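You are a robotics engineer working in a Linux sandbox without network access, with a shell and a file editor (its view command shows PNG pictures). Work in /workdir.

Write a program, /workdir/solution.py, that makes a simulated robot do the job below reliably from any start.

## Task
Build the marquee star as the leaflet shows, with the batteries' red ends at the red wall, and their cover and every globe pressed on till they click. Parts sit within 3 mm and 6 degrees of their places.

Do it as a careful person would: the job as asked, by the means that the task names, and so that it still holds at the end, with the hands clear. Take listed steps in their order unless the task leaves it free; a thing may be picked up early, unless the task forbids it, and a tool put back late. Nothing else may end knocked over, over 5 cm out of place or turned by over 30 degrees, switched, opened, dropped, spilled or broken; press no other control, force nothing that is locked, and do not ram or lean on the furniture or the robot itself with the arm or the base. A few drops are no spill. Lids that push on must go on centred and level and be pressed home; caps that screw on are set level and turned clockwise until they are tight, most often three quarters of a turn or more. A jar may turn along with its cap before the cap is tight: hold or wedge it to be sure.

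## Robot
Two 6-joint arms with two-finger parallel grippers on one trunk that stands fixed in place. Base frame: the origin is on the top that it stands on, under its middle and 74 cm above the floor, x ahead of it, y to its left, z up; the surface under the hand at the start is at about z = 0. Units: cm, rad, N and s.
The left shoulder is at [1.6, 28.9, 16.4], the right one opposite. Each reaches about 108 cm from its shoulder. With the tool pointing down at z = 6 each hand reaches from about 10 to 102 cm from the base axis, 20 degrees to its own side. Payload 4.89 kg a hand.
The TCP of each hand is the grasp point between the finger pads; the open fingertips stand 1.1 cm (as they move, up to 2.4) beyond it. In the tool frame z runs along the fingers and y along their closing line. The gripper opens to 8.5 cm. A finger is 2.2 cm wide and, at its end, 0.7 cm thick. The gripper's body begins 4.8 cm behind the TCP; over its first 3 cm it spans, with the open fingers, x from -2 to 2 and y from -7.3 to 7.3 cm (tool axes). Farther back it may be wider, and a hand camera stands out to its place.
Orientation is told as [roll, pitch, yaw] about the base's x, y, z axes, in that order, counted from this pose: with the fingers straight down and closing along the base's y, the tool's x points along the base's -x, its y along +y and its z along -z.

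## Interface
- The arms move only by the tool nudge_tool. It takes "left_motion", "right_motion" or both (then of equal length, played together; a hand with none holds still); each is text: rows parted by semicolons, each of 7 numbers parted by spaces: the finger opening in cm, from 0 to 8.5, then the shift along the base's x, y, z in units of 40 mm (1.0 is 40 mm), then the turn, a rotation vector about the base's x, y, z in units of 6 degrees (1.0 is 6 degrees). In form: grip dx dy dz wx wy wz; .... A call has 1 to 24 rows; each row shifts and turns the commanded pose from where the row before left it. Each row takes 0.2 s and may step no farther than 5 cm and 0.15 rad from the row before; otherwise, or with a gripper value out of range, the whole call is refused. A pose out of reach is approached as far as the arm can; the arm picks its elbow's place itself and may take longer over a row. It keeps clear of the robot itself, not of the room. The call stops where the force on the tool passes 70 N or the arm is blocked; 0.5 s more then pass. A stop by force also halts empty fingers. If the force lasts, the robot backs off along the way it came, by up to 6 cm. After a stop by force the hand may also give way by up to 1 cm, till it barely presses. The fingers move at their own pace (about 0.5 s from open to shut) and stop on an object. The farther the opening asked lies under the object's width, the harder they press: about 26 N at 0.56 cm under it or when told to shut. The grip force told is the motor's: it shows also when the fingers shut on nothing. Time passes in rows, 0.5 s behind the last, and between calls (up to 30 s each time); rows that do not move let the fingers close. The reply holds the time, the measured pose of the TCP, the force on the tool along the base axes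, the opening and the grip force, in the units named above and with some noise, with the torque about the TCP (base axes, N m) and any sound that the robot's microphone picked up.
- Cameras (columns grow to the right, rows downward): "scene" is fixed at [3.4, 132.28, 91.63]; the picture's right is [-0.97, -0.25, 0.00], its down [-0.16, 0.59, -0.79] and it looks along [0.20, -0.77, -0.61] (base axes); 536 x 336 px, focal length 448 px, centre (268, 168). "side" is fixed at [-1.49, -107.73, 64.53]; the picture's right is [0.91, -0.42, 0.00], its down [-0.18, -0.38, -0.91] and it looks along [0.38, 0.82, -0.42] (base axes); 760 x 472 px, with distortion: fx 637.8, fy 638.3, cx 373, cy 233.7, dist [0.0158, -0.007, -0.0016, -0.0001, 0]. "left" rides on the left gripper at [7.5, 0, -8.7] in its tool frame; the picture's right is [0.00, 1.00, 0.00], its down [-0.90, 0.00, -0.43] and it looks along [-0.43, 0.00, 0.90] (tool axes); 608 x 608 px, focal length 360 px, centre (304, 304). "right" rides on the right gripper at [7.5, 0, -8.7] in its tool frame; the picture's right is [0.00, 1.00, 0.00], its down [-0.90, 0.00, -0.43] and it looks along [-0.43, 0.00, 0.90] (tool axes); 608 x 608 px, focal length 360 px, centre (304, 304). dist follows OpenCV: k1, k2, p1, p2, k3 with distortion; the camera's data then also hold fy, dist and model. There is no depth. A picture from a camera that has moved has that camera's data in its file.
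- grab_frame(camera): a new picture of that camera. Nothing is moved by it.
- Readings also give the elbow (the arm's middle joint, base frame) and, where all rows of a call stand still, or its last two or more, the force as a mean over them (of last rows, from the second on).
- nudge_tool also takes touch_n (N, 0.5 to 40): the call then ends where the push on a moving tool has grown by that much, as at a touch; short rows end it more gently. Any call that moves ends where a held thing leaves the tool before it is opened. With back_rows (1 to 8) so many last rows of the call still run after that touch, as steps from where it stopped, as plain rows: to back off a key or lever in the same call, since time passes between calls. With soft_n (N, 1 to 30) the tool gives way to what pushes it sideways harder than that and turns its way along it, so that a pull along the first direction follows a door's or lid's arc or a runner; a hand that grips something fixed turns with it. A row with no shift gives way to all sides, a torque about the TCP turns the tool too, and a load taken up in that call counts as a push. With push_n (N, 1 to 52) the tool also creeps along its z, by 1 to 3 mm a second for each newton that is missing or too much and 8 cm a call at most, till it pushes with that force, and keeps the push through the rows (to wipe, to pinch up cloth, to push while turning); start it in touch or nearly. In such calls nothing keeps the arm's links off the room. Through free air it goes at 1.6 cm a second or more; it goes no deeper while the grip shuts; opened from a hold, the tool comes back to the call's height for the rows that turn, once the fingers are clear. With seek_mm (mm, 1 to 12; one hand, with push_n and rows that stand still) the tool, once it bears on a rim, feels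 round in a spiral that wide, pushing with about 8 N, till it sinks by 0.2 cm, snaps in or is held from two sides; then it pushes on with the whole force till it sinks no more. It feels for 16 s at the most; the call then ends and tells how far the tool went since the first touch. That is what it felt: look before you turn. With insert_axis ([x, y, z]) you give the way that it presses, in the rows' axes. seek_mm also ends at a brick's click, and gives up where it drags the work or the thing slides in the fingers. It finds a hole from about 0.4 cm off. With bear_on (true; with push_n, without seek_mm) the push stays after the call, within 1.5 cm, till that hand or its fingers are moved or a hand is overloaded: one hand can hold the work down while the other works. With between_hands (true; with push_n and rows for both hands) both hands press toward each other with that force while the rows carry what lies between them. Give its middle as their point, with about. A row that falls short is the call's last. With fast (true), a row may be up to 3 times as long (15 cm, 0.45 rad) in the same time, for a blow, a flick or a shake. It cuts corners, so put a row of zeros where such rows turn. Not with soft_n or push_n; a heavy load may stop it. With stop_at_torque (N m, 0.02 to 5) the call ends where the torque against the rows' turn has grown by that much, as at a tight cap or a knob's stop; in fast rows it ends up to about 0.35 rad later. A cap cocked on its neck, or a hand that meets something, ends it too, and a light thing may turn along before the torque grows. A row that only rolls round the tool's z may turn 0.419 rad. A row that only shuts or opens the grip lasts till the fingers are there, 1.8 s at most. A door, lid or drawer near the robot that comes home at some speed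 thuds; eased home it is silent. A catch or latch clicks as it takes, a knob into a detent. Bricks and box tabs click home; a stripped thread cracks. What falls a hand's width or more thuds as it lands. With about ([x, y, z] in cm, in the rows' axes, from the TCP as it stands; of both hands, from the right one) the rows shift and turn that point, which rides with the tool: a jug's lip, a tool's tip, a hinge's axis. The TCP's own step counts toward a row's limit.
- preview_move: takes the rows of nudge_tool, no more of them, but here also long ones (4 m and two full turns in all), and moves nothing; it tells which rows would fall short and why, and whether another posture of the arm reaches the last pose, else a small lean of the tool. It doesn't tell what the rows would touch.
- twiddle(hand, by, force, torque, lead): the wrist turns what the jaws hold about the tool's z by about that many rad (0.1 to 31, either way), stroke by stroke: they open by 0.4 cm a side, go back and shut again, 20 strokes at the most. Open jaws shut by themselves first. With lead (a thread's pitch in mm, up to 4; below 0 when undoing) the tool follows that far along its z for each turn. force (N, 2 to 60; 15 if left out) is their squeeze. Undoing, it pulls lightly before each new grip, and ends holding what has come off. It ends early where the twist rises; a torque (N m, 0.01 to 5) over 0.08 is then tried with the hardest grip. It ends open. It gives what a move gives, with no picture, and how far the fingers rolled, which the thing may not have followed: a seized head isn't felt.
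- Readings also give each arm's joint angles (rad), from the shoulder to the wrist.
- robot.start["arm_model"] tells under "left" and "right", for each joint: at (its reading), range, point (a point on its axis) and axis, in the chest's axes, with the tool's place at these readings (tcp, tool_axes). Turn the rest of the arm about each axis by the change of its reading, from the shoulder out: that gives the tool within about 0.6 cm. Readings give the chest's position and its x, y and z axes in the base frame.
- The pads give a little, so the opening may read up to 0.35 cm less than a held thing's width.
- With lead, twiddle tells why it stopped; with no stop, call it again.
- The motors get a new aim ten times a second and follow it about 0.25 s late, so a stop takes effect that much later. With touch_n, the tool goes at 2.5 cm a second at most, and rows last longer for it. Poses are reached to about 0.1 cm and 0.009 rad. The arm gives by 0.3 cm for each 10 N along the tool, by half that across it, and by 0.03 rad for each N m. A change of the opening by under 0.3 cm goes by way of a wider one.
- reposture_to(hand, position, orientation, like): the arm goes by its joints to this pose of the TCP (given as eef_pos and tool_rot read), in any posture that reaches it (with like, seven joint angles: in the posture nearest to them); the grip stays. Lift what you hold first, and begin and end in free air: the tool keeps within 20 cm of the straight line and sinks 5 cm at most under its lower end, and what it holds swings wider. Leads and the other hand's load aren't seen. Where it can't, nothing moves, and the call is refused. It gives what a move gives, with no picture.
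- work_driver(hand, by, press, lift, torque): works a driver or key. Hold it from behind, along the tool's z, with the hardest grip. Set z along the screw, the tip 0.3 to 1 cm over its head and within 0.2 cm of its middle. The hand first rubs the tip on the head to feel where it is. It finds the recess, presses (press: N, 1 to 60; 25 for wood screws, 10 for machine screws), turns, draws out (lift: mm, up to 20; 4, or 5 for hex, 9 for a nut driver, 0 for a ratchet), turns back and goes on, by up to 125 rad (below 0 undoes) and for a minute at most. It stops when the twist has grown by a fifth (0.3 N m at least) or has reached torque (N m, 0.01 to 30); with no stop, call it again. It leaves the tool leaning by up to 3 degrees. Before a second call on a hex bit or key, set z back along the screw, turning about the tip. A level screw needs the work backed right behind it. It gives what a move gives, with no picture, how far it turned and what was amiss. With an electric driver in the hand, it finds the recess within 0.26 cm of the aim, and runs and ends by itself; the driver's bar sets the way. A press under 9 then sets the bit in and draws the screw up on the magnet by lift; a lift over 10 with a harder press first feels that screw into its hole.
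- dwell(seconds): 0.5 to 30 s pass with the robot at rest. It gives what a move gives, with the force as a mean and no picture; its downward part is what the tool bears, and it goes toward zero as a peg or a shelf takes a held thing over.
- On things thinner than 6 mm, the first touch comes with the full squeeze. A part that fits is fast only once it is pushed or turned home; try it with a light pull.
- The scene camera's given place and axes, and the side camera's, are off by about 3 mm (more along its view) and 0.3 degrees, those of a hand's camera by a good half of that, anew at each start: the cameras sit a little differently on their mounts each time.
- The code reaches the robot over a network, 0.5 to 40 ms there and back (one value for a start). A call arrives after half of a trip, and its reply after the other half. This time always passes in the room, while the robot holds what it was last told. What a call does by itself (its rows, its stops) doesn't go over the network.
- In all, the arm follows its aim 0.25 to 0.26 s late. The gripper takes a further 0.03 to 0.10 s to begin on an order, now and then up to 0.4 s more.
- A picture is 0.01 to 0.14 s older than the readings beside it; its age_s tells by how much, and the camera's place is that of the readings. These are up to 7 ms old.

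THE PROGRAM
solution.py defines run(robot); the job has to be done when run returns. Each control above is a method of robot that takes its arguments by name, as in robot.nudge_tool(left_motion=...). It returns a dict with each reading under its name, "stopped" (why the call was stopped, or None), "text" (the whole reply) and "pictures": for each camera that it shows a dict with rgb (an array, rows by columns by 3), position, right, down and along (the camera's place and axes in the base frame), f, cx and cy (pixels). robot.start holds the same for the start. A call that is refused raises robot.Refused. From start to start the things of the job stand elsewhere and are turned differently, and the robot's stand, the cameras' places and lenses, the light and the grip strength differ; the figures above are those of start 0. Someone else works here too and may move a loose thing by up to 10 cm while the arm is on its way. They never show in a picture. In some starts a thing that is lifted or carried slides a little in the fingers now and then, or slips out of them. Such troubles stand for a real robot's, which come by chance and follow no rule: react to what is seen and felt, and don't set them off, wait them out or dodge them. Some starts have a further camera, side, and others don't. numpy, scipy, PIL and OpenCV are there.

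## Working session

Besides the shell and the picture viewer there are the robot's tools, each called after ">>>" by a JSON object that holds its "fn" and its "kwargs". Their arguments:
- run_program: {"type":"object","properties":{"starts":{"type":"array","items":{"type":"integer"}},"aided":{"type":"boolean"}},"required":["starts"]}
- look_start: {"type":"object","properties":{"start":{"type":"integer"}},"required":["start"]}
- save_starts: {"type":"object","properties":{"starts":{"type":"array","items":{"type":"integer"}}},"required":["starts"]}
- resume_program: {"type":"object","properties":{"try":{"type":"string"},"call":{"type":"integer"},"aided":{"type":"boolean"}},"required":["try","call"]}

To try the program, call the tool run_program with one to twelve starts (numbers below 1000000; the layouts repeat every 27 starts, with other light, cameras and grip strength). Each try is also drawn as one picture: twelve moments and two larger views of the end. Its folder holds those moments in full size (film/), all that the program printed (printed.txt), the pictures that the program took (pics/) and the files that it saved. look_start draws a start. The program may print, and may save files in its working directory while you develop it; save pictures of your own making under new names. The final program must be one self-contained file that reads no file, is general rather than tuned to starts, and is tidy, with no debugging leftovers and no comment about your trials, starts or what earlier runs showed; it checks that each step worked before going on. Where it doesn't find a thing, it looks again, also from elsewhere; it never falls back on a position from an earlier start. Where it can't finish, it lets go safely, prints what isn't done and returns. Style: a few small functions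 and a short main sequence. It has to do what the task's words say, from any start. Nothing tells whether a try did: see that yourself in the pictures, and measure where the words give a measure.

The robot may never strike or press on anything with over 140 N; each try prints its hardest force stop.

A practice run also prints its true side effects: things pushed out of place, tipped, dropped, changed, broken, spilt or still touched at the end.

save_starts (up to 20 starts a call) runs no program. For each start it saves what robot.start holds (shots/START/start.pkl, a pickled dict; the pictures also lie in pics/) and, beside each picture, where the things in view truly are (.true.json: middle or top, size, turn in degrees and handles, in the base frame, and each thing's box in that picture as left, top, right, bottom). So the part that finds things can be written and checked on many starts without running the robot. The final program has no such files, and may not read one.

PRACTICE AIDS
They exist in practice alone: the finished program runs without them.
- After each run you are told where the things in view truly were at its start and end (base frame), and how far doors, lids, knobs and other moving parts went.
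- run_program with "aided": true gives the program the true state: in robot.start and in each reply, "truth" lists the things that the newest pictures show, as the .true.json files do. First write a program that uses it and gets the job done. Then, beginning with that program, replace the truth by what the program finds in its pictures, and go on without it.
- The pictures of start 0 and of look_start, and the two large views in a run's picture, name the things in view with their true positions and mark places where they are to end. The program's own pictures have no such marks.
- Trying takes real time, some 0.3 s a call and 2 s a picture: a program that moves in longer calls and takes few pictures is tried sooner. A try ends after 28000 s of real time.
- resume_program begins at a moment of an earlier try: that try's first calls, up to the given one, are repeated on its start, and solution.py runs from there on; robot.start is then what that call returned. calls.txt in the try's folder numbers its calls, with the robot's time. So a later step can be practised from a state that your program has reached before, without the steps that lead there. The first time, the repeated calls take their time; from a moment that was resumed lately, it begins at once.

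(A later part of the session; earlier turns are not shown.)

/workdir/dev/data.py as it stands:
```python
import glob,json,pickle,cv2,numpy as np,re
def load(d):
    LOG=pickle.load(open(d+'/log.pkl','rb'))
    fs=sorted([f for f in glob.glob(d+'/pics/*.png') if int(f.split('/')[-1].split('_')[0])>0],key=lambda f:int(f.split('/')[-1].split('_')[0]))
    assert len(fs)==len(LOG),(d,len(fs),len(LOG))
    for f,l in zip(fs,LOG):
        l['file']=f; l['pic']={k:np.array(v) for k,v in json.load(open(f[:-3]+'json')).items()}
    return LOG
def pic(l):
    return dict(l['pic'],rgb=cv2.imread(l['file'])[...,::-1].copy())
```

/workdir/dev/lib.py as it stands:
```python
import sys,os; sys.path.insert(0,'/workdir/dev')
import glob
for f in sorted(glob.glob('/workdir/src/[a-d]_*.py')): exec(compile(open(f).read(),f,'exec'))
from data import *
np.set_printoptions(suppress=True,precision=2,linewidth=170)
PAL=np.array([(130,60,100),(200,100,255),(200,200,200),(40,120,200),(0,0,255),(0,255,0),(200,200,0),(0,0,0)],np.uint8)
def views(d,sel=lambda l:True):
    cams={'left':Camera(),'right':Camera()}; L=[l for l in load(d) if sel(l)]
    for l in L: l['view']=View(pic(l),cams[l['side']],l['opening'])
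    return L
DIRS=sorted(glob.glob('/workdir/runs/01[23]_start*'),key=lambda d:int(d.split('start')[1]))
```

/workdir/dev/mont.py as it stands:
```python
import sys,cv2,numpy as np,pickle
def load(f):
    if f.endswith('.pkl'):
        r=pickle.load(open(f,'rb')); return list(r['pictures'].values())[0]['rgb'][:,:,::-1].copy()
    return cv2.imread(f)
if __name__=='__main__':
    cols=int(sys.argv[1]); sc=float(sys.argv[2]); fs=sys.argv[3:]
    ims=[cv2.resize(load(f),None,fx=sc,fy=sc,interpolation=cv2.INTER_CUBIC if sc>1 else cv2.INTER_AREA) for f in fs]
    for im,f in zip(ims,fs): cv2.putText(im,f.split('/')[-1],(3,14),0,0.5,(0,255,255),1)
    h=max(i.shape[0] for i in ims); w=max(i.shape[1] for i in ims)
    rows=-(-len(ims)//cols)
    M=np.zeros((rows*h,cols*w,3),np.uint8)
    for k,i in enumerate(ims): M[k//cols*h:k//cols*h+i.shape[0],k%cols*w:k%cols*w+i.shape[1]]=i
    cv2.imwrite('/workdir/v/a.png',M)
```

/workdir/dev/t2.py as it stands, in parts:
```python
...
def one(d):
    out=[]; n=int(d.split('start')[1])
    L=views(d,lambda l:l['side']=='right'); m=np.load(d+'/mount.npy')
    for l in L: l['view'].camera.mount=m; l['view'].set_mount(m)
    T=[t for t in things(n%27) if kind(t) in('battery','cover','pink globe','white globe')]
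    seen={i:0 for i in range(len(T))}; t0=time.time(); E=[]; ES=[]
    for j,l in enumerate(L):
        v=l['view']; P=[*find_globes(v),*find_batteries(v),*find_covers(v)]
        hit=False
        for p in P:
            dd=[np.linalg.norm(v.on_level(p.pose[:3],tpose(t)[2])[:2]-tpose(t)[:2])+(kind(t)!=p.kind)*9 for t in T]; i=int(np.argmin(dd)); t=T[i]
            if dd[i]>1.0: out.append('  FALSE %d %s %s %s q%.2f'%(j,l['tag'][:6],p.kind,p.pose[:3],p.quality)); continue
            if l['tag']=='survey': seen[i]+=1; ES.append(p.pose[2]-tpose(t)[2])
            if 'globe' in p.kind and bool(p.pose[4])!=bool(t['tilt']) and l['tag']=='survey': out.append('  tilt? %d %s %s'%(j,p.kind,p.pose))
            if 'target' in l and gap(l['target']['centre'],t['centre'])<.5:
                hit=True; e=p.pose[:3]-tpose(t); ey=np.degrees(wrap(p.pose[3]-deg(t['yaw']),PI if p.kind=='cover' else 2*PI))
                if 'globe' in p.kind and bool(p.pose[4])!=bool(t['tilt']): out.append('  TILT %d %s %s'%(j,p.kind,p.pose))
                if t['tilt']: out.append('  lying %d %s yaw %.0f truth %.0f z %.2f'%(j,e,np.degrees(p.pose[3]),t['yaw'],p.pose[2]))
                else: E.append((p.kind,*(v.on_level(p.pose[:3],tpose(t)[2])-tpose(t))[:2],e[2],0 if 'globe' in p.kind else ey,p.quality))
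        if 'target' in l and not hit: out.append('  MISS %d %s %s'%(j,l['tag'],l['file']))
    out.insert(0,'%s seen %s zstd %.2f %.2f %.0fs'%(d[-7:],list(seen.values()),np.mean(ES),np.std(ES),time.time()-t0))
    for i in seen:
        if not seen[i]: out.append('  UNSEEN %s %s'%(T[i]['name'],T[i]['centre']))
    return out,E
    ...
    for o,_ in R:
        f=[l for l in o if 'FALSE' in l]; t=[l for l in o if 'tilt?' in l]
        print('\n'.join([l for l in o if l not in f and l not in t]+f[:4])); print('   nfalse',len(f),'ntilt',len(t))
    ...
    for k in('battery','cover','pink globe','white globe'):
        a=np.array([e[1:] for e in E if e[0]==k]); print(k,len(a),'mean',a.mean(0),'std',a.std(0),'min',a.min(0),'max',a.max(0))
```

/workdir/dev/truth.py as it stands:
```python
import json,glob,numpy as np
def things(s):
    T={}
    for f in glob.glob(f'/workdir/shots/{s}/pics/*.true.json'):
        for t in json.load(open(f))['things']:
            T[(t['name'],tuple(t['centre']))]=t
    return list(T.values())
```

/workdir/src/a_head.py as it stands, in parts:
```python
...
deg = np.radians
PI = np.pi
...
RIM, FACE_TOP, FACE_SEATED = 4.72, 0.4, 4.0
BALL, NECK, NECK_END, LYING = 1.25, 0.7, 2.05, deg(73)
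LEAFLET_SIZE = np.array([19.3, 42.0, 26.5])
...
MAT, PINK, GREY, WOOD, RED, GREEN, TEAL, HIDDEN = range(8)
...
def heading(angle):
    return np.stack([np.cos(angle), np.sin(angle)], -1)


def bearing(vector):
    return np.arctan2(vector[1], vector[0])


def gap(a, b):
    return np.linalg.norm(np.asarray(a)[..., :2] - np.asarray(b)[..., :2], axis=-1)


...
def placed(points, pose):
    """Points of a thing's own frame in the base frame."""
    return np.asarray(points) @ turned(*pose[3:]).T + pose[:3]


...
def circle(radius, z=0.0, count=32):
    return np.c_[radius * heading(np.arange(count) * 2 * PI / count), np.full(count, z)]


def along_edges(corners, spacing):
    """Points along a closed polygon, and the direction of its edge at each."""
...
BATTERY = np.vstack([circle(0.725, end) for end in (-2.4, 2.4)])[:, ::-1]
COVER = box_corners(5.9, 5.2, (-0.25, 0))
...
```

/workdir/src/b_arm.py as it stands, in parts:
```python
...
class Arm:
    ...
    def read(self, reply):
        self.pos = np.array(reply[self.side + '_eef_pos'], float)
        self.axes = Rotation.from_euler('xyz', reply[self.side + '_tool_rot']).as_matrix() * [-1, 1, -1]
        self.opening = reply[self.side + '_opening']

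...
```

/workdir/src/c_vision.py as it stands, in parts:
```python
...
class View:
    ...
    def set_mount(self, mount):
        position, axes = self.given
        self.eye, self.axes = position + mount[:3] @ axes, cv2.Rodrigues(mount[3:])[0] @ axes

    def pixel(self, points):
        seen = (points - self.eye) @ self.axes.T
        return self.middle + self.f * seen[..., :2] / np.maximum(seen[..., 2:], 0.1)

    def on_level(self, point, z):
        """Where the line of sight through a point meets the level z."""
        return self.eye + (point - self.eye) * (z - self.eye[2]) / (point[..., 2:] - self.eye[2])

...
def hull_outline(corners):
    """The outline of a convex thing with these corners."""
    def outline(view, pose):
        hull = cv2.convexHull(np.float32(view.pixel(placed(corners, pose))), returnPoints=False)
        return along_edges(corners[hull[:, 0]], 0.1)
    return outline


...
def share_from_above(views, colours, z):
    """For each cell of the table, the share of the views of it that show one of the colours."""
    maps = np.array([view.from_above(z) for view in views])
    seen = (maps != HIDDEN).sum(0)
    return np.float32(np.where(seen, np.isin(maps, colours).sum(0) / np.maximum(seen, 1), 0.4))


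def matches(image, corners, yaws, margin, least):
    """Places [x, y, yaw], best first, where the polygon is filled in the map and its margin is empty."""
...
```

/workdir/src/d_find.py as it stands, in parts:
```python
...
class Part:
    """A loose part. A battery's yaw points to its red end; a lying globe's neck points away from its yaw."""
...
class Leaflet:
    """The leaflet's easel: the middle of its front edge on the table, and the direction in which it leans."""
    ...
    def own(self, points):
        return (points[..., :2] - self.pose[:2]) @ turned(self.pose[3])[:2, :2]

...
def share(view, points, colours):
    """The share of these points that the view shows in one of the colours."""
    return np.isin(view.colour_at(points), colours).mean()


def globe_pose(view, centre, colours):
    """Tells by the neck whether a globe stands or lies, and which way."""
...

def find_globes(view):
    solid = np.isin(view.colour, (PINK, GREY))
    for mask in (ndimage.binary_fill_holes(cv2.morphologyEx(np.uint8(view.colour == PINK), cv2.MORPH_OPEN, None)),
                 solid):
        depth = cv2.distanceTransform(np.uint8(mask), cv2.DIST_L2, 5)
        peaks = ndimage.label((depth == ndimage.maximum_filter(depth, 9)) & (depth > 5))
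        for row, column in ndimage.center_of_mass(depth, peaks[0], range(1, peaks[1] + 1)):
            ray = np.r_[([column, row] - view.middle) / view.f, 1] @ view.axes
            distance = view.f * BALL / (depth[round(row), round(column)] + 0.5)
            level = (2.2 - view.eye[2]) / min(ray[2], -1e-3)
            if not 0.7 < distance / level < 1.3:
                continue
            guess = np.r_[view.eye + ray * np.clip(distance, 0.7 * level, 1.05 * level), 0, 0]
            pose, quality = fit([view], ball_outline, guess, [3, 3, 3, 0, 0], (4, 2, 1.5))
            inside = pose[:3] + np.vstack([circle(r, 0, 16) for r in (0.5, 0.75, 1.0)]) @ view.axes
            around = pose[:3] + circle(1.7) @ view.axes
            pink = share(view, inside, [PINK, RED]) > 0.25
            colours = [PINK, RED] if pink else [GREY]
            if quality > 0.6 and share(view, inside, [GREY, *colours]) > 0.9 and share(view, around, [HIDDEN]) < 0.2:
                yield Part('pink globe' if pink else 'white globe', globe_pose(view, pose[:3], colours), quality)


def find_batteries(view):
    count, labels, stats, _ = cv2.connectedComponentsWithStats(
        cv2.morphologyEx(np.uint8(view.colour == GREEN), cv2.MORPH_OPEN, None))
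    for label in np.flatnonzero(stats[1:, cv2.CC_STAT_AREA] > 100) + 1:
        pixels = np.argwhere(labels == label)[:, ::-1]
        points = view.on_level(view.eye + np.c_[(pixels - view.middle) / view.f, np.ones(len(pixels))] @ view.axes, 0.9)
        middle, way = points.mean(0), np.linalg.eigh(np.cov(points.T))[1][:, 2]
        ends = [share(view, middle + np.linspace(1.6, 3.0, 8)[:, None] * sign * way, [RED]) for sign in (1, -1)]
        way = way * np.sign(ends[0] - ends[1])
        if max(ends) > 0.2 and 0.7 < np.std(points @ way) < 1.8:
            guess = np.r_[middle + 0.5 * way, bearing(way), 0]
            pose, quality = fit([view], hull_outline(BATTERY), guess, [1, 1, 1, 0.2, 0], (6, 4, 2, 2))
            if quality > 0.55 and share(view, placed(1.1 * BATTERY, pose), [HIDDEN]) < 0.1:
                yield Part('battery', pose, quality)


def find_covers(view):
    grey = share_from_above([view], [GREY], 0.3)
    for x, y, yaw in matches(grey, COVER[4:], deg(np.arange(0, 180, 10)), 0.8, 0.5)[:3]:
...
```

View /workdir/v/a.png

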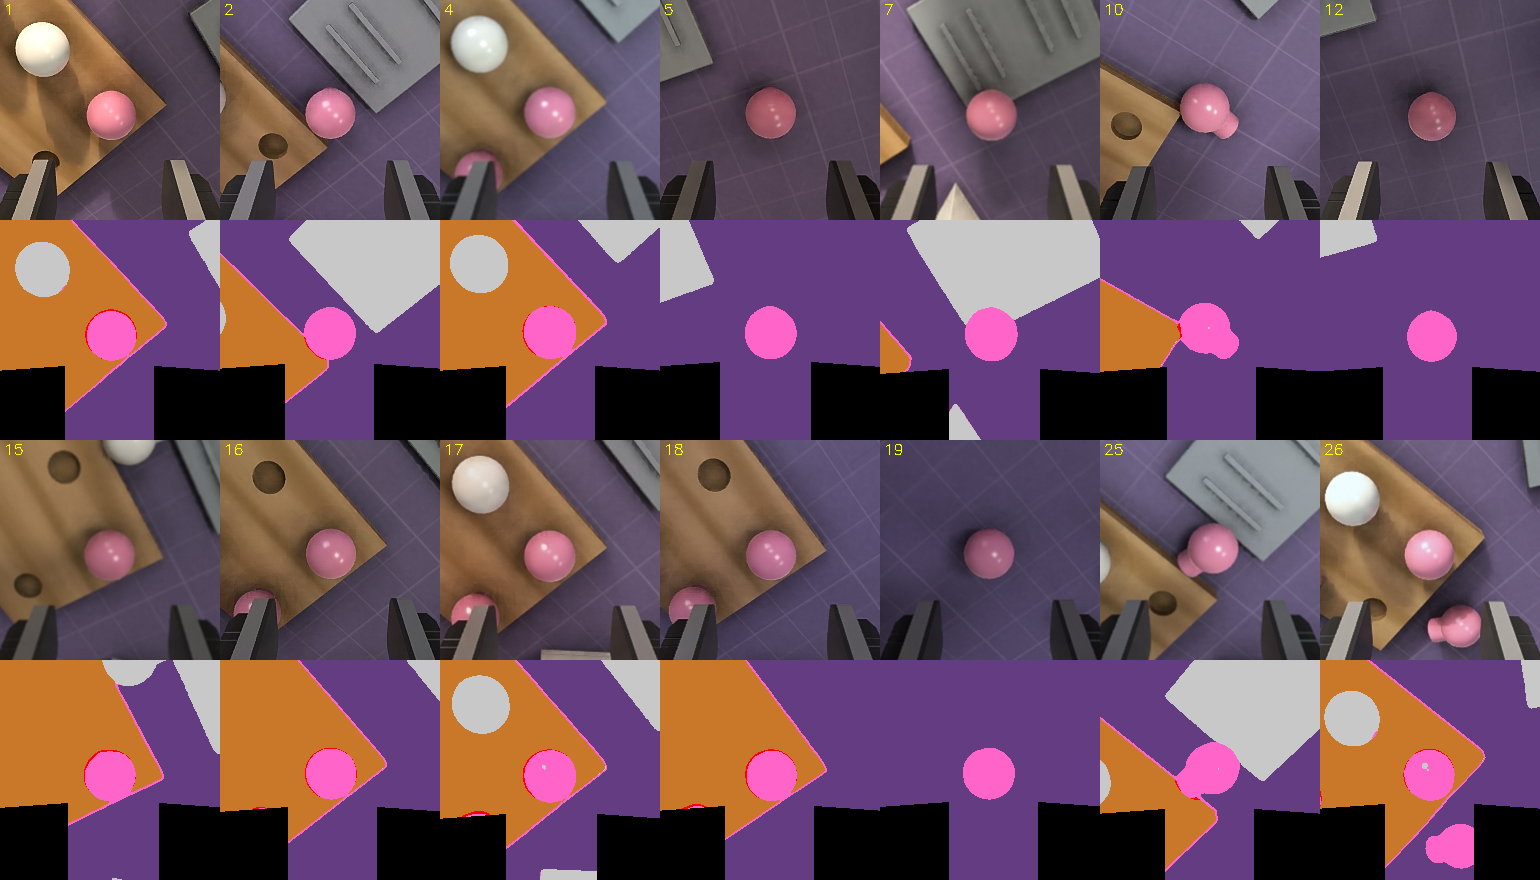

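```bash
cd /workdir && ls runs/007_start0/*.pkl runs/009_start0/*.pkl runs/010_start0/*.pkl | xargs -n1 basename | tr '\n' ' '; cat dev/m3.py; cat dev/e8.py
```

```text
b0_0.pkl b0_1.pkl b0_2.pkl b0_3.pkl b0_4.pkl b1_0.pkl b1_1.pkl b1_2.pkl b1_3.pkl b1_4.pkl c0.pkl c1.pkl c2.pkl c3.pkl f0.pkl f1.pkl f2.pkl f4.pkl f4.pkl g0_0.pkl g0_1.pkl g0_2.pkl g0_3.pkl g0_4.pkl g1_0.pkl g1_1.pkl g1_2.pkl g1_3.pkl g1_4.pkl g2_0.pkl g2_1.pkl g2_2.pkl g2_3.pkl g2_4.pkl g0_0.pkl g0_2.pkl g0_3.pkl g0_4.pkl g1_0.pkl g1_2.pkl g1_3.pkl g1_4.pkl g2_0.pkl g2_2.pkl g2_3.pkl g2_4.pkl g3_0.pkl g3_2.pkl g3_3.pkl g3_4.pkl g4_0.pkl g4_2.pkl g4_3.pkl g4_4.pkl g5_0.pkl g5_2.pkl g5_3.pkl g5_4.pkl g6_0.pkl g6_2.pkl g6_3.pkl g6_4.pkl g7_0.pkl g7_2.pkl g7_3.pkl g7_4.pkl g8_0.pkl g8_2.pkl g8_3.pkl g8_4.pkl import sys; sys.path.insert(0,'dev')
from vis0 import *
np.set_printoptions(suppress=True,precision=3,linewidth=150)
cal=np.load('v/calL.npy')
def pose(X,x): return X@Rot.from_euler('zxy',[x[3],x[4],x[5]]).as_matrix().T+x[:3]
for name in ('f0','f1','f2','f4'):
    f='runs/007_start0/%s.pkl'%name
    v=loadv(f,cal[:6]); r=pickle.load(open(f,'rb'))['reading']
    p=np.array(r['left_eef_pos']); yaw=r['left_tool_rot'][2]
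    x=np.r_[p[:2],{'f0':.35,'f4':5}.get(name,p[2]-2.55),yaw,0,0]
    X0,T0=sample(starpoly(14.42,7.35,0),30,.03)
    F=v.rgb.astype(np.float32); g=F[...,1]-F[...,0]
    for w in (12,6,3,2):
        X=pose(X0,x); u,n,q=edges(v,g,X,pose(X0+T0,x)-X,w,-1)
        ok=(q>8)
        s=least_squares(lambda x:((v.px(pose(X0[ok],x))-u[ok])*n[ok]).sum(1),x,loss='cauchy',f_scale=.5); x=s.x
    print(name,p,np.degrees(yaw).round(2),ok.sum(),np.median(abs(s.fun)).round(2),x[:3],x[:3]-p,np.degrees(x[3:]))
    if name in('f2','f4'):
        y=cal[6:9].copy(); g=F.mean(2)
        X0,T0=sample(starpoly(15.48,7.9,4.72),30,.03)
        for w in (4,2,2):
            X=place(X0,*y); T=place(T0,0,0,y[2]); u,n,q=edges(v,g,X,T,w,-1)
            out=np.c_[T[:,1],-T[:,0]]; facing=((v.p-X)[:,:2]*out).sum(1)>0
            ok=(q>10)&(u[:,1]<420)
            s=least_squares(lambda y:((v.px(place(X0[ok],*y))-u[ok])*n[ok]).sum(1)+cal[14],y,loss='cauchy',f_scale=.5); y=s.x
        print('  rim',ok.sum(),facing[ok].sum(),np.median(abs(s.fun)).round(2),y[:2],np.degrees(y[2]))
def run(robot):
    global HUB,A
    L, R = Arm(robot, 'left'), Arm(robot, 'right')
    L.move([40,45,34])
    HUB=np.array([30.43,16.1]); A=-5.15
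    G=[([32.1,-11.5],4.1),([32.4,-16.3],4.1),([37.9,-15.9],4.1),([38.2,-20.7],4.1),([33.0,-25.9],4.1),([31.8,-6.7],4.1),([45.7,-4.3],3.5),([45.9,-12.5],3.5),([43.7,-31.2],3.5)]
    O=[(0,.15),(0,-.3),(.2,0),(-.3,0),(.3,.3),(0,0),(.1,.1),(-.15,.15),(0,.5)]
    for k,((p,z),off) in enumerate(zip(G,O)):
        R.move([*p,12],down(0),grip=3.6); R.z(z,step=.7); R.move(grip=0); R.z(11,step=2); R.look('g%d_0'%k)
        a=np.radians(180+72*k+(36 if k>4 else 0)); r=5.18 if k<5 else 10.27; q=star(r*np.cos(a),r*np.sin(a))
        R.move([*(q+off),11]); R.z(8.8,step=.4); print(k,q,off)
        R.z(6,step=.15,touch_n=2,tag='touch'); R.look('g%d_2'%k)
        r=R.still(5,'seek',push_n=12,seek_mm=5)
        if 'heard' not in r['text']: R.still(4,'push',push_n=16)
        R.look('g%d_3'%k)
        R.move(grip=3.4); R.z(12,step=1); t=R.look('g%d_4'%k)['truth']
        print('    ',[(t['centre'],t['tilt']) for t in t if 'globe' in t['name'] and np.hypot(*(q-t['centre'][:2]))<3])
```

```bash
cd /workdir && python dev/mont.py 4 0.7 runs/009_start0/g0_0.pkl runs/009_start0/g1_1.pkl runs/010_start0/g5_2.pkl runs/010_start0/g5_4.pkl runs/007_start0/b0_1.pkl runs/007_start0/b0_2.pkl runs/007_start0/c2.pkl runs/007_start0/f2.pkl
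```

```text
(no output)
```

View /workdir/v/a.png

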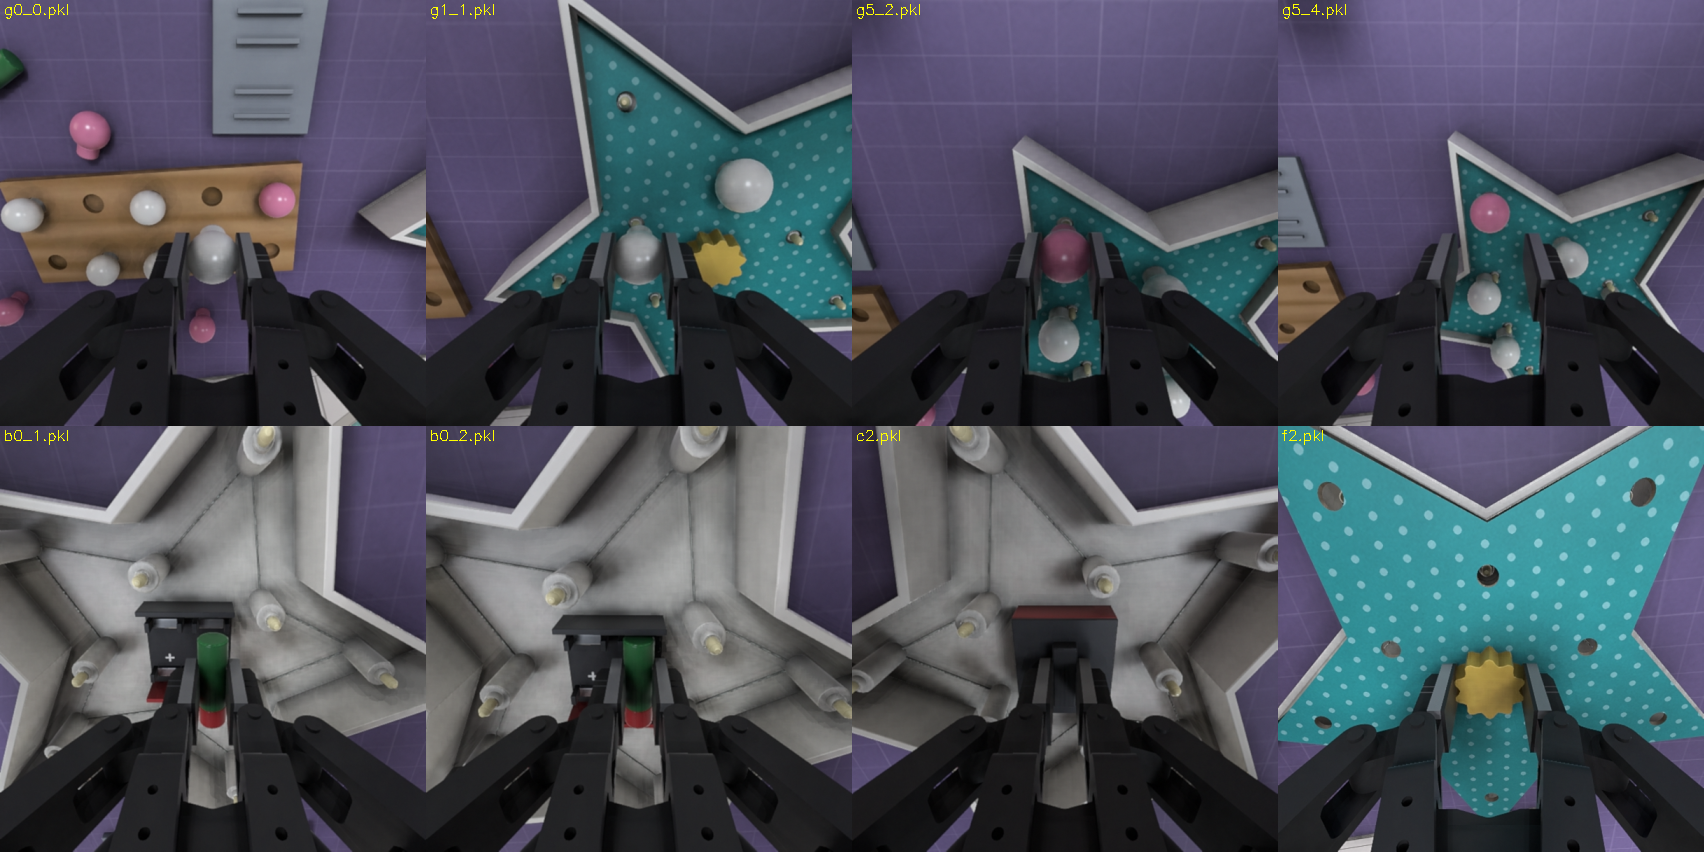

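```bash
cd /workdir && cat > dev/t4.py <<'E'
exec(open('/workdir/dev/lib.py').read())
from multiprocessing import Pool
def one(d):
    out=[]
    L=views(d,lambda l:l['side']=='right' and (l['tag']=='survey' or 'globe' in l['tag'])); m=np.load(d+'/mount.npy')
    for l in L:
        v=l['view']; v.camera.mount=m; v.set_mount(m)
        t=l.get('target')
        if not t or t['tilt']: continue
        c=np.array(t['centre']); c[2]=2.05 if c[2]<1.9 else 2.65
        p,q=fit([v],ball_outline,np.r_[c,0,0],[3,3,3,0,0],(5,3,1.5))
        r=BALL*np.linalg.norm(c-v.eye)/np.linalg.norm(p[:3]-v.eye)
        out.append(('pink' in t['name'],c[2],r,q,*(v.on_level(p[:3],c[2])-c)[:2]))
    a=np.array(out)
    print(d[-7:],'pink',a[a[:,0]==1,2].round(3),'white',a[a[:,0]==0,2].round(3),'q',a[:,3].min().round(2),'xy',a[:,4:].mean(0),a[:,4:].std(0),flush=True)
with Pool(2) as p: p.map(one,DIRS)
E
sed -i 's/precision=2/precision=3/' dev/lib.py; python dev/t4.py
```

```text
_start1 pink [1.295 1.293 1.3  ] white [1.294 1.295 1.297] q 0.94 xy [0.051 0.066] [0.012 0.041]
_start4 pink [1.306 1.299 1.304 1.31 ] white [1.308 1.308 1.31  1.311] q 1.0 xy [-0.006 -0.065] [0.034 0.032]
_start5 pink [1.301 1.299 1.299 1.303] white [1.298 1.296 1.299 1.302] q 0.92 xy [-0.015 -0.019] [0.025 0.02 ]
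_start2 pink [1.299 1.297 1.296 1.297] white [1.298 1.298 1.299 1.298 1.298] q 0.95 xy [-0.035 -0.027] [0.027 0.017]
_start7 pink [1.305 1.301 1.303 1.31  1.306] white [1.308 1.302 1.314 1.305 1.307] q 0.94 xy [0.056 0.065] [0.032 0.03 ]
start12 pink [1.299 1.294 1.3   1.294] white [1.298 1.298 1.299 1.301 1.303] q 0.94 xy [-0.028  0.072] [0.03  0.041]
start10 pink [1.287 1.291 1.298] white [1.291 1.295] q 1.0 xy [ 0.058 -0.089] [0.034 0.019]
start15 pink [1.296 1.292 1.302 1.303 1.301] white [1.307 1.305 1.305 1.299] q 0.95 xy [0.045 0.013] [0.03  0.019]
start16 pink [1.297 1.295 1.296 1.294] white [1.297 1.297 1.298 1.299 1.295] q 1.0 xy [-0.034  0.03 ] [0.049 0.037]
start18 pink [1.295 1.292 1.295 1.296 1.3  ] white [1.294 1.299 1.298 1.298] q 0.97 xy [0.026 0.064] [0.03  0.024]
start17 pink [1.298 1.294 1.296 1.299] white [1.298 1.298 1.303 1.303] q 0.94 xy [0.106 0.019] [0.038 0.022]
start19 pink [1.301 1.296 1.303] white [1.304 1.304 1.303 1.298 1.3  ] q 0.97 xy [ 0.03 -0.03] [0.021 0.017]
start25 pink [1.293 1.302 1.302] white [1.302 1.299 1.298 1.303 1.304] q 0.97 xy [ 0.125 -0.042] [0.015 0.023]
start26 pink [1.3   1.307 1.302 1.3  ] white [1.305 1.307 1.301 1.305] q 0.98 xy [ 0.039 -0.015] [0.044 0.036]
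```

```bash
cd /workdir && python - <<'E'
p='src/a_head.py'; s=open(p).read()
s=s.replace("BALL, NECK, NECK_END, LYING = 1.25,","BALL, NECK, NECK_END, LYING = 1.3,")
open(p,'w').write(s)
p='src/d_find.py'; s=open(p).read()
i=s.index('def find_globes'); 
s=s[:i]+'''def find_globes(view):
    pink = ndimage.binary_fill_holes(cv2.morphologyEx(np.uint8(view.colour == PINK), cv2.MORPH_OPEN, None))
    white = ndimage.binary_fill_holes(view.colour == GREY) & ~pink & (view.colour != MAT)
    for kind, mask, colours in (('pink globe', pink, [PINK, RED]), ('white globe', white, [GREY])):
        depth = cv2.distanceTransform(np.uint8(mask), cv2.DIST_L2, 5)
        peaks = ndimage.label((depth == ndimage.maximum_filter(depth, 9)) & (depth > 5))
        for row, column in ndimage.center_of_mass(depth, peaks[0], range(1, peaks[1] + 1)):
            ray = np.r_[([column, row] - view.middle) / view.f, 1] @ view.axes
            distance = view.f * BALL / (depth[round(row), round(column)] + 0.5)
            level = (2.2 - view.eye[2]) / min(ray[2], -1e-3)
            if not 0.7 < distance / level < 1.3 or level > 60:
                continue
            guess = np.r_[view.eye + ray * np.clip(distance, 0.7 * level, 1.05 * level), 0, 0]
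            pose, quality = fit([view], ball_outline, guess, [3, 3, 3, 0, 0], (4, 2, 1.5))
            inside = pose[:3] + np.vstack([circle(r, 0, 16) for r in (0.5, 0.75, 1.0)]) @ view.axes
            around = pose[:3] + circle(1.7) @ view.axes
            if quality > 0.6 and share(view, inside, colours) > 0.6 and share(view, around, [HIDDEN]) < 0.2:
                yield Part(kind, globe_pose(view, pose[:3], colours), quality)


def find_batteries(view):
    count, labels, stats, _ = cv2.connectedComponentsWithStats(
        cv2.morphologyEx(np.uint8(view.colour == GREEN), cv2.MORPH_CLOSE, None))
    for label in np.flatnonzero(stats[1:, cv2.CC_STAT_AREA] > 100) + 1:
        pixels = np.argwhere(labels == label)[:, ::-1]
        points = view.on_level(view.eye + np.c_[(pixels - view.middle) / view.f, np.ones(len(pixels))] @ view.axes, 0.9)
        middle, way = points.mean(0), np.linalg.eigh(np.cov(points.T))[1][:, 2]
        ends = [share(view, middle + np.linspace(1.6, 3.0, 8)[:, None] * sign * way, [RED]) for sign in (1, -1)]
        way = way * np.sign(ends[0] - ends[1])
        if max(ends) > 0.2 and 0.7 < np.std(points @ way) < 1.8:
            guess = np.r_[middle + 0.5 * way, bearing(way), 0]
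            pose, quality = fit([view], hull_outline(BATTERY), guess, [1, 1, 1, 0.2, 0], (6, 4, 2, 2))
            if quality > 0.55 and share(view, placed(BATTERY, pose), [HIDDEN]) < 0.1:
                yield Part('battery', pose, quality)


def find_covers(view):
    grey = share_from_above([view], [GREY], 0.3)
    for x, y, yaw in matches(grey, COVER[4:], deg(np.arange(0, 180, 10)), 0.8, 0.5)[:3]:
        fits = [fit([view], hull_outline(COVER), [x, y, 0.3, yaw + turn, 0], [1, 1, 0.5, 0.2, 0], (8, 4, 2))
                for turn in (0, PI / 2)]
        pose, quality = max(fits, key=lambda result: result[1])
        if quality > 0.75 and share(view, placed(along_edges(COVER[4:], 0.3)[0], pose), [HIDDEN]) < 0.25:
            yield Part('cover', pose, quality)
'''
open(p,'w').write(s)
p='dev/t2.py'; s=open(p).read()
s=s.replace("out.append('  FALSE %d %s %s %s q%.2f'%(j,l['tag'][:6],p.kind,p.pose[:3],p.quality)); continue","out.append('  FALSE %d %s %s %s q%.2f%s'%(j,l['tag'][:6],p.kind,p.pose[:3].round(1),p.quality,' leaf' if leaf.own(p.pose)[0]>-1 and abs(leaf.own(p.pose)[1])<22 else '')); continue")
s=s.replace("    seen={","    lt=[t for t in things(n%27) if 'leaflet' in t['name']][0]; ly=deg(lt['yaw']+90); leaf=Leaflet(np.r_[np.array(lt['centre'][:2])-9.65*heading(ly),0,ly,0])\n    seen={")
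s=s.replace("f=[l for l in o if 'FALSE' in l];","o=[l for l in o if not l.endswith(' leaf')]; f=[l for l in o if 'FALSE' in l];")
s=s.replace("; print(k,len(a),","\n        if len(a): print(k,len(a),")
s=s.replace("c[2]=2.05 if c[2]<1.9 else 2.65","c[2]=2.05 if c[2]<1.9 else 2.65\n    if k=='battery': c[2]=.725")
open(p,'w').write(s)
E
time python dev/t2.py
```

```text
_start1 seen [3, 2, 5, 4, 5, 5, 4, 2, 4, 2, 2, 5, 6] zstd -0.17 0.39 21s
  lying 10 [-0.011  0.048  0.075] yaw -168 truth -168 z 0.80
  FALSE 10 green  cover [22.8 -7.7  0.9] q0.80
   nfalse 1 ntilt 1
_start2 seen [3, 2, 7, 4, 6, 3, 5, 4, 3, 4, 5, 5, 3] zstd -0.17 0.32 27s
  lying 16 [-0.035  0.221  0.159] yaw 90 truth -5 z 1.36
  FALSE 4 survey cover [ 22.4 -15.5   4.1] q0.77
   nfalse 1 ntilt 5
_start4 seen [2, 3, 3, 3, 3, 4, 3, 5, 2, 3, 4, 5, 2] zstd -0.15 0.58 20s
  FALSE 4 survey cover [ 22.5 -15.4   4.2] q0.79
   nfalse 1 ntilt 4
_start5 seen [2, 1, 4, 4, 5, 3, 4, 5, 3, 6, 3, 3, 4] zstd -0.20 0.31 21s
  FALSE 0 survey cover [ 54.3 -67.   -3.2] q0.75
  FALSE 0 survey cover [ 54.3 -67.   -3.2] q0.75
  FALSE 0 survey cover [ 54.3 -67.   -3.2] q0.75
   nfalse 3 ntilt 6
_start7 seen [2, 2, 4, 3, 4, 1, 4, 2, 2, 2, 6, 1, 4] zstd 0.14 0.72 26s
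  MISS 14 pink globe /workdir/runs/013_start7/pics/069_right.png
  MISS 16 pink globe /workdir/runs/013_start7/pics/076_right.png
  MISS 20 pink globe /workdir/runs/013_start7/pics/095_right.png
  FALSE 1 survey white globe [ 25.6 -52.4  -8.3] q0.78
  FALSE 1 survey white globe [ 26.4 -51.8  -5.1] q0.65
  FALSE 1 survey white globe [ 29.6 -50.9  -0.4] q0.60
  FALSE 1 survey white globe [ 50.1 -50.4   2.1] q0.60
   nfalse 7 ntilt 4
start10 seen [1, 2, 6, 4, 4, 3, 3, 3, 3, 5, 3, 3, 6] zstd -0.21 0.27 19s
  lying 12 [ 0.003 -0.378  0.095] yaw -105 truth -148 z 1.29
  lying 16 [ 0.124 -0.413  0.109] yaw -84 truth -42 z 1.31
   nfalse 0 ntilt 1
start12 seen [3, 1, 4, 3, 4, 2, 4, 2, 3, 4, 2, 2, 5] zstd -0.13 0.39 21s
  MISS 19 pink globe /workdir/runs/013_start12/pics/099_right.png
  FALSE 1 survey cover [24.  -7.3 -1.1] q0.84
   nfalse 1 ntilt 4
start15 seen [3, 3, 4, 2, 2, 5, 5, 4, 3, 2, 2, 4, 4] zstd -0.33 0.67 21s
  lying 13 [ 0.277 -0.065  0.254] yaw -9 truth -83 z 1.45
   nfalse 0 ntilt 0
start16 seen [4, 2, 2, 4, 3, 3, 2, 5, 2, 4, 5, 3, 4] zstd -0.37 0.62 22s
  lying 20 [ 0.071 -0.344  0.077] yaw -85 truth -170 z 1.28
  FALSE 12 pink g cover [23.  -3.8  1.2] q0.80
   nfalse 1 ntilt 1
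start17 seen [3, 2, 4, 4, 4, 4, 4, 6, 2, 6, 2, 2, 3] zstd -0.18 0.39 24s
  FALSE 0 survey white globe [ 49.9 -54.    6.1] q0.60
  FALSE 1 survey white globe [ 33.2 -58.9  -9.9] q0.72
  FALSE 1 survey white globe [ 33.2 -58.7  -9.2] q0.72
   nfalse 3 ntilt 2
start18 seen [1, 4, 3, 4, 4, 5, 4, 4, 5, 4, 3, 4, 6] zstd -0.24 0.37 26s
  lying 13 [-0.212 -0.086  0.19 ] yaw -139 truth -53 z 1.39
  FALSE 2 survey white globe [ 12.3 -16.5  -3. ] q0.65
   nfalse 1 ntilt 5
start19 seen [3, 2, 7, 3, 5, 5, 5, 2, 3, 5, 5, 2, 3] zstd -0.20 0.56 18s
   nfalse 0 ntilt 3
start25 seen [3, 4, 3, 3, 5, 5, 5, 2, 5, 1, 3, 3, 2] zstd -0.27 0.55 17s
  lying 12 [-0.255 -0.064  0.21 ] yaw 173 truth 42 z 1.41
  FALSE 1 survey white globe [ 49.2 -55.1   5.4] q0.60
  FALSE 1 survey cover [21.  -7.4 -0.7] q0.77
   nfalse 2 ntilt 0
start26 seen [4, 4, 3, 2, 4, 4, 6, 4, 3, 5, 4, 3, 5] zstd 0.06 0.54 17s
  lying 10 [0.01  0.02  0.103] yaw -54 truth -54 z 0.83
  lying 16 [-0.311  0.096  0.136] yaw 158 truth 64 z 1.34
  FALSE 1 survey white globe [ 49.1 -54.9   5.8] q0.66
  FALSE 16 pink g cover [31.1 -7.3  0.7] q0.84
   nfalse 2 ntilt 2
battery 26 mean [ 0.02   0.035 -0.132  0.009  0.938] std [0.116 0.093 0.441 0.33  0.076] min [-0.418 -0.117 -2.095 -0.477  0.723] max [0.211 0.258 0.162 0.953 1.   ]
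cover 15 mean [ 0.021  0.011 -0.021  0.005  1.   ] std [0.052 0.075 0.043 0.287 0.001] min [-0.084 -0.158 -0.083 -0.662  0.995] max [0.126 0.125 0.075 0.493 1.   ]
pink globe 56 mean [ 0.03  -0.    -0.006  0.     0.993] std [0.054 0.06  0.06  0.    0.017] min [-0.064 -0.111 -0.14   0.     0.926] max [0.136 0.145 0.148 0.    1.   ]
white globe 59 mean [0.024 0.006 0.021 0.    0.99 ] std [0.062 0.051 0.063 0.    0.019] min [-0.112 -0.111 -0.106  0.     0.926] max [0.151 0.117 0.2   0.    1.   ]
real	3m22.818s
user	5m47.754s
sys	0m11.410s
```

```bash
cd /workdir && cat > dev/t5.py <<'E'
exec(open('/workdir/dev/lib.py').read())
ims=[]
def crop(l,v,c,pts=None):
    x,y=np.int32(v.pixel(np.array(c))).clip(60,540); S=2
    a=cv2.resize(np.uint8(v.rgb[y-60:y+60,x-60:x+60,::-1]),None,fx=S,fy=S,interpolation=cv2.INTER_CUBIC); b=cv2.resize(PAL[v.colour][y-60:y+60,x-60:x+60],None,fx=S,fy=S,interpolation=0)
    if pts is not None:
        for u in (v.pixel(pts)-[x-60,y-60]+.5)*S: cv2.circle(a,tuple(np.int32(u)),1,(0,255,255),-1)
    ims.append(np.vstack([a,b]))
for d in DIRS:
    n=int(d.split('start')[1])
    L=views(d,lambda l:l['side']=='right' and (l['tag']=='survey' or 'green' in l['tag'] or (n in(7,12) and 'pink' in l['tag']))); m=np.load(d+'/mount.npy')
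    for l in L:
        v=l['view']; v.camera.mount=m; v.set_mount(m); t=l.get('target')
        if not t: continue
        if 'green' in l['tag']:
            for p in find_batteries(v):
                if gap(p.pose,t['centre'])<3 and abs(p.pose[2]-.725)>.25: print(n,p); crop(l,v,t['centre'],placed(hull_outline(BATTERY)(v,p.pose)[0],p.pose)[::2])
        elif not any(gap(p.pose,t['centre'])<1 for p in find_globes(v)): crop(l,v,t['centre']); print(n,'pink',v.camera.mat)
while len(ims)%7: ims.append(ims[0]*0)
cv2.imwrite('/workdir/v/a.png',np.vstack([np.hstack(ims[i:i+7]) for i in range(0,len(ims),7)]))
E
python dev/t5.py
```

```text
7 Part(kind='battery', pose=array([  9.012, -15.633,   0.22 ,  -2.158,   0.   ]), quality=np.float64(0.8794326241134752))
7 pink [ 0.218 -0.02 ]
7 pink [ 0.218 -0.02 ]
7 pink [ 0.218 -0.02 ]
12 pink [ 0.206 -0.045]
15 Part(kind='battery', pose=array([ 16.286, -31.418,  -1.37 ,   0.424,   0.   ]), quality=np.float64(0.8368794326241135))
17 Part(kind='battery', pose=array([10.848,  4.929, -0.047, -1.16 ,  0.   ]), quality=np.float64(0.900709219858156))
25 Part(kind='battery', pose=array([ 41.38 , -34.558,   0.32 ,   2.953,   0.   ]), quality=np.float64(0.8865248226950354))
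```

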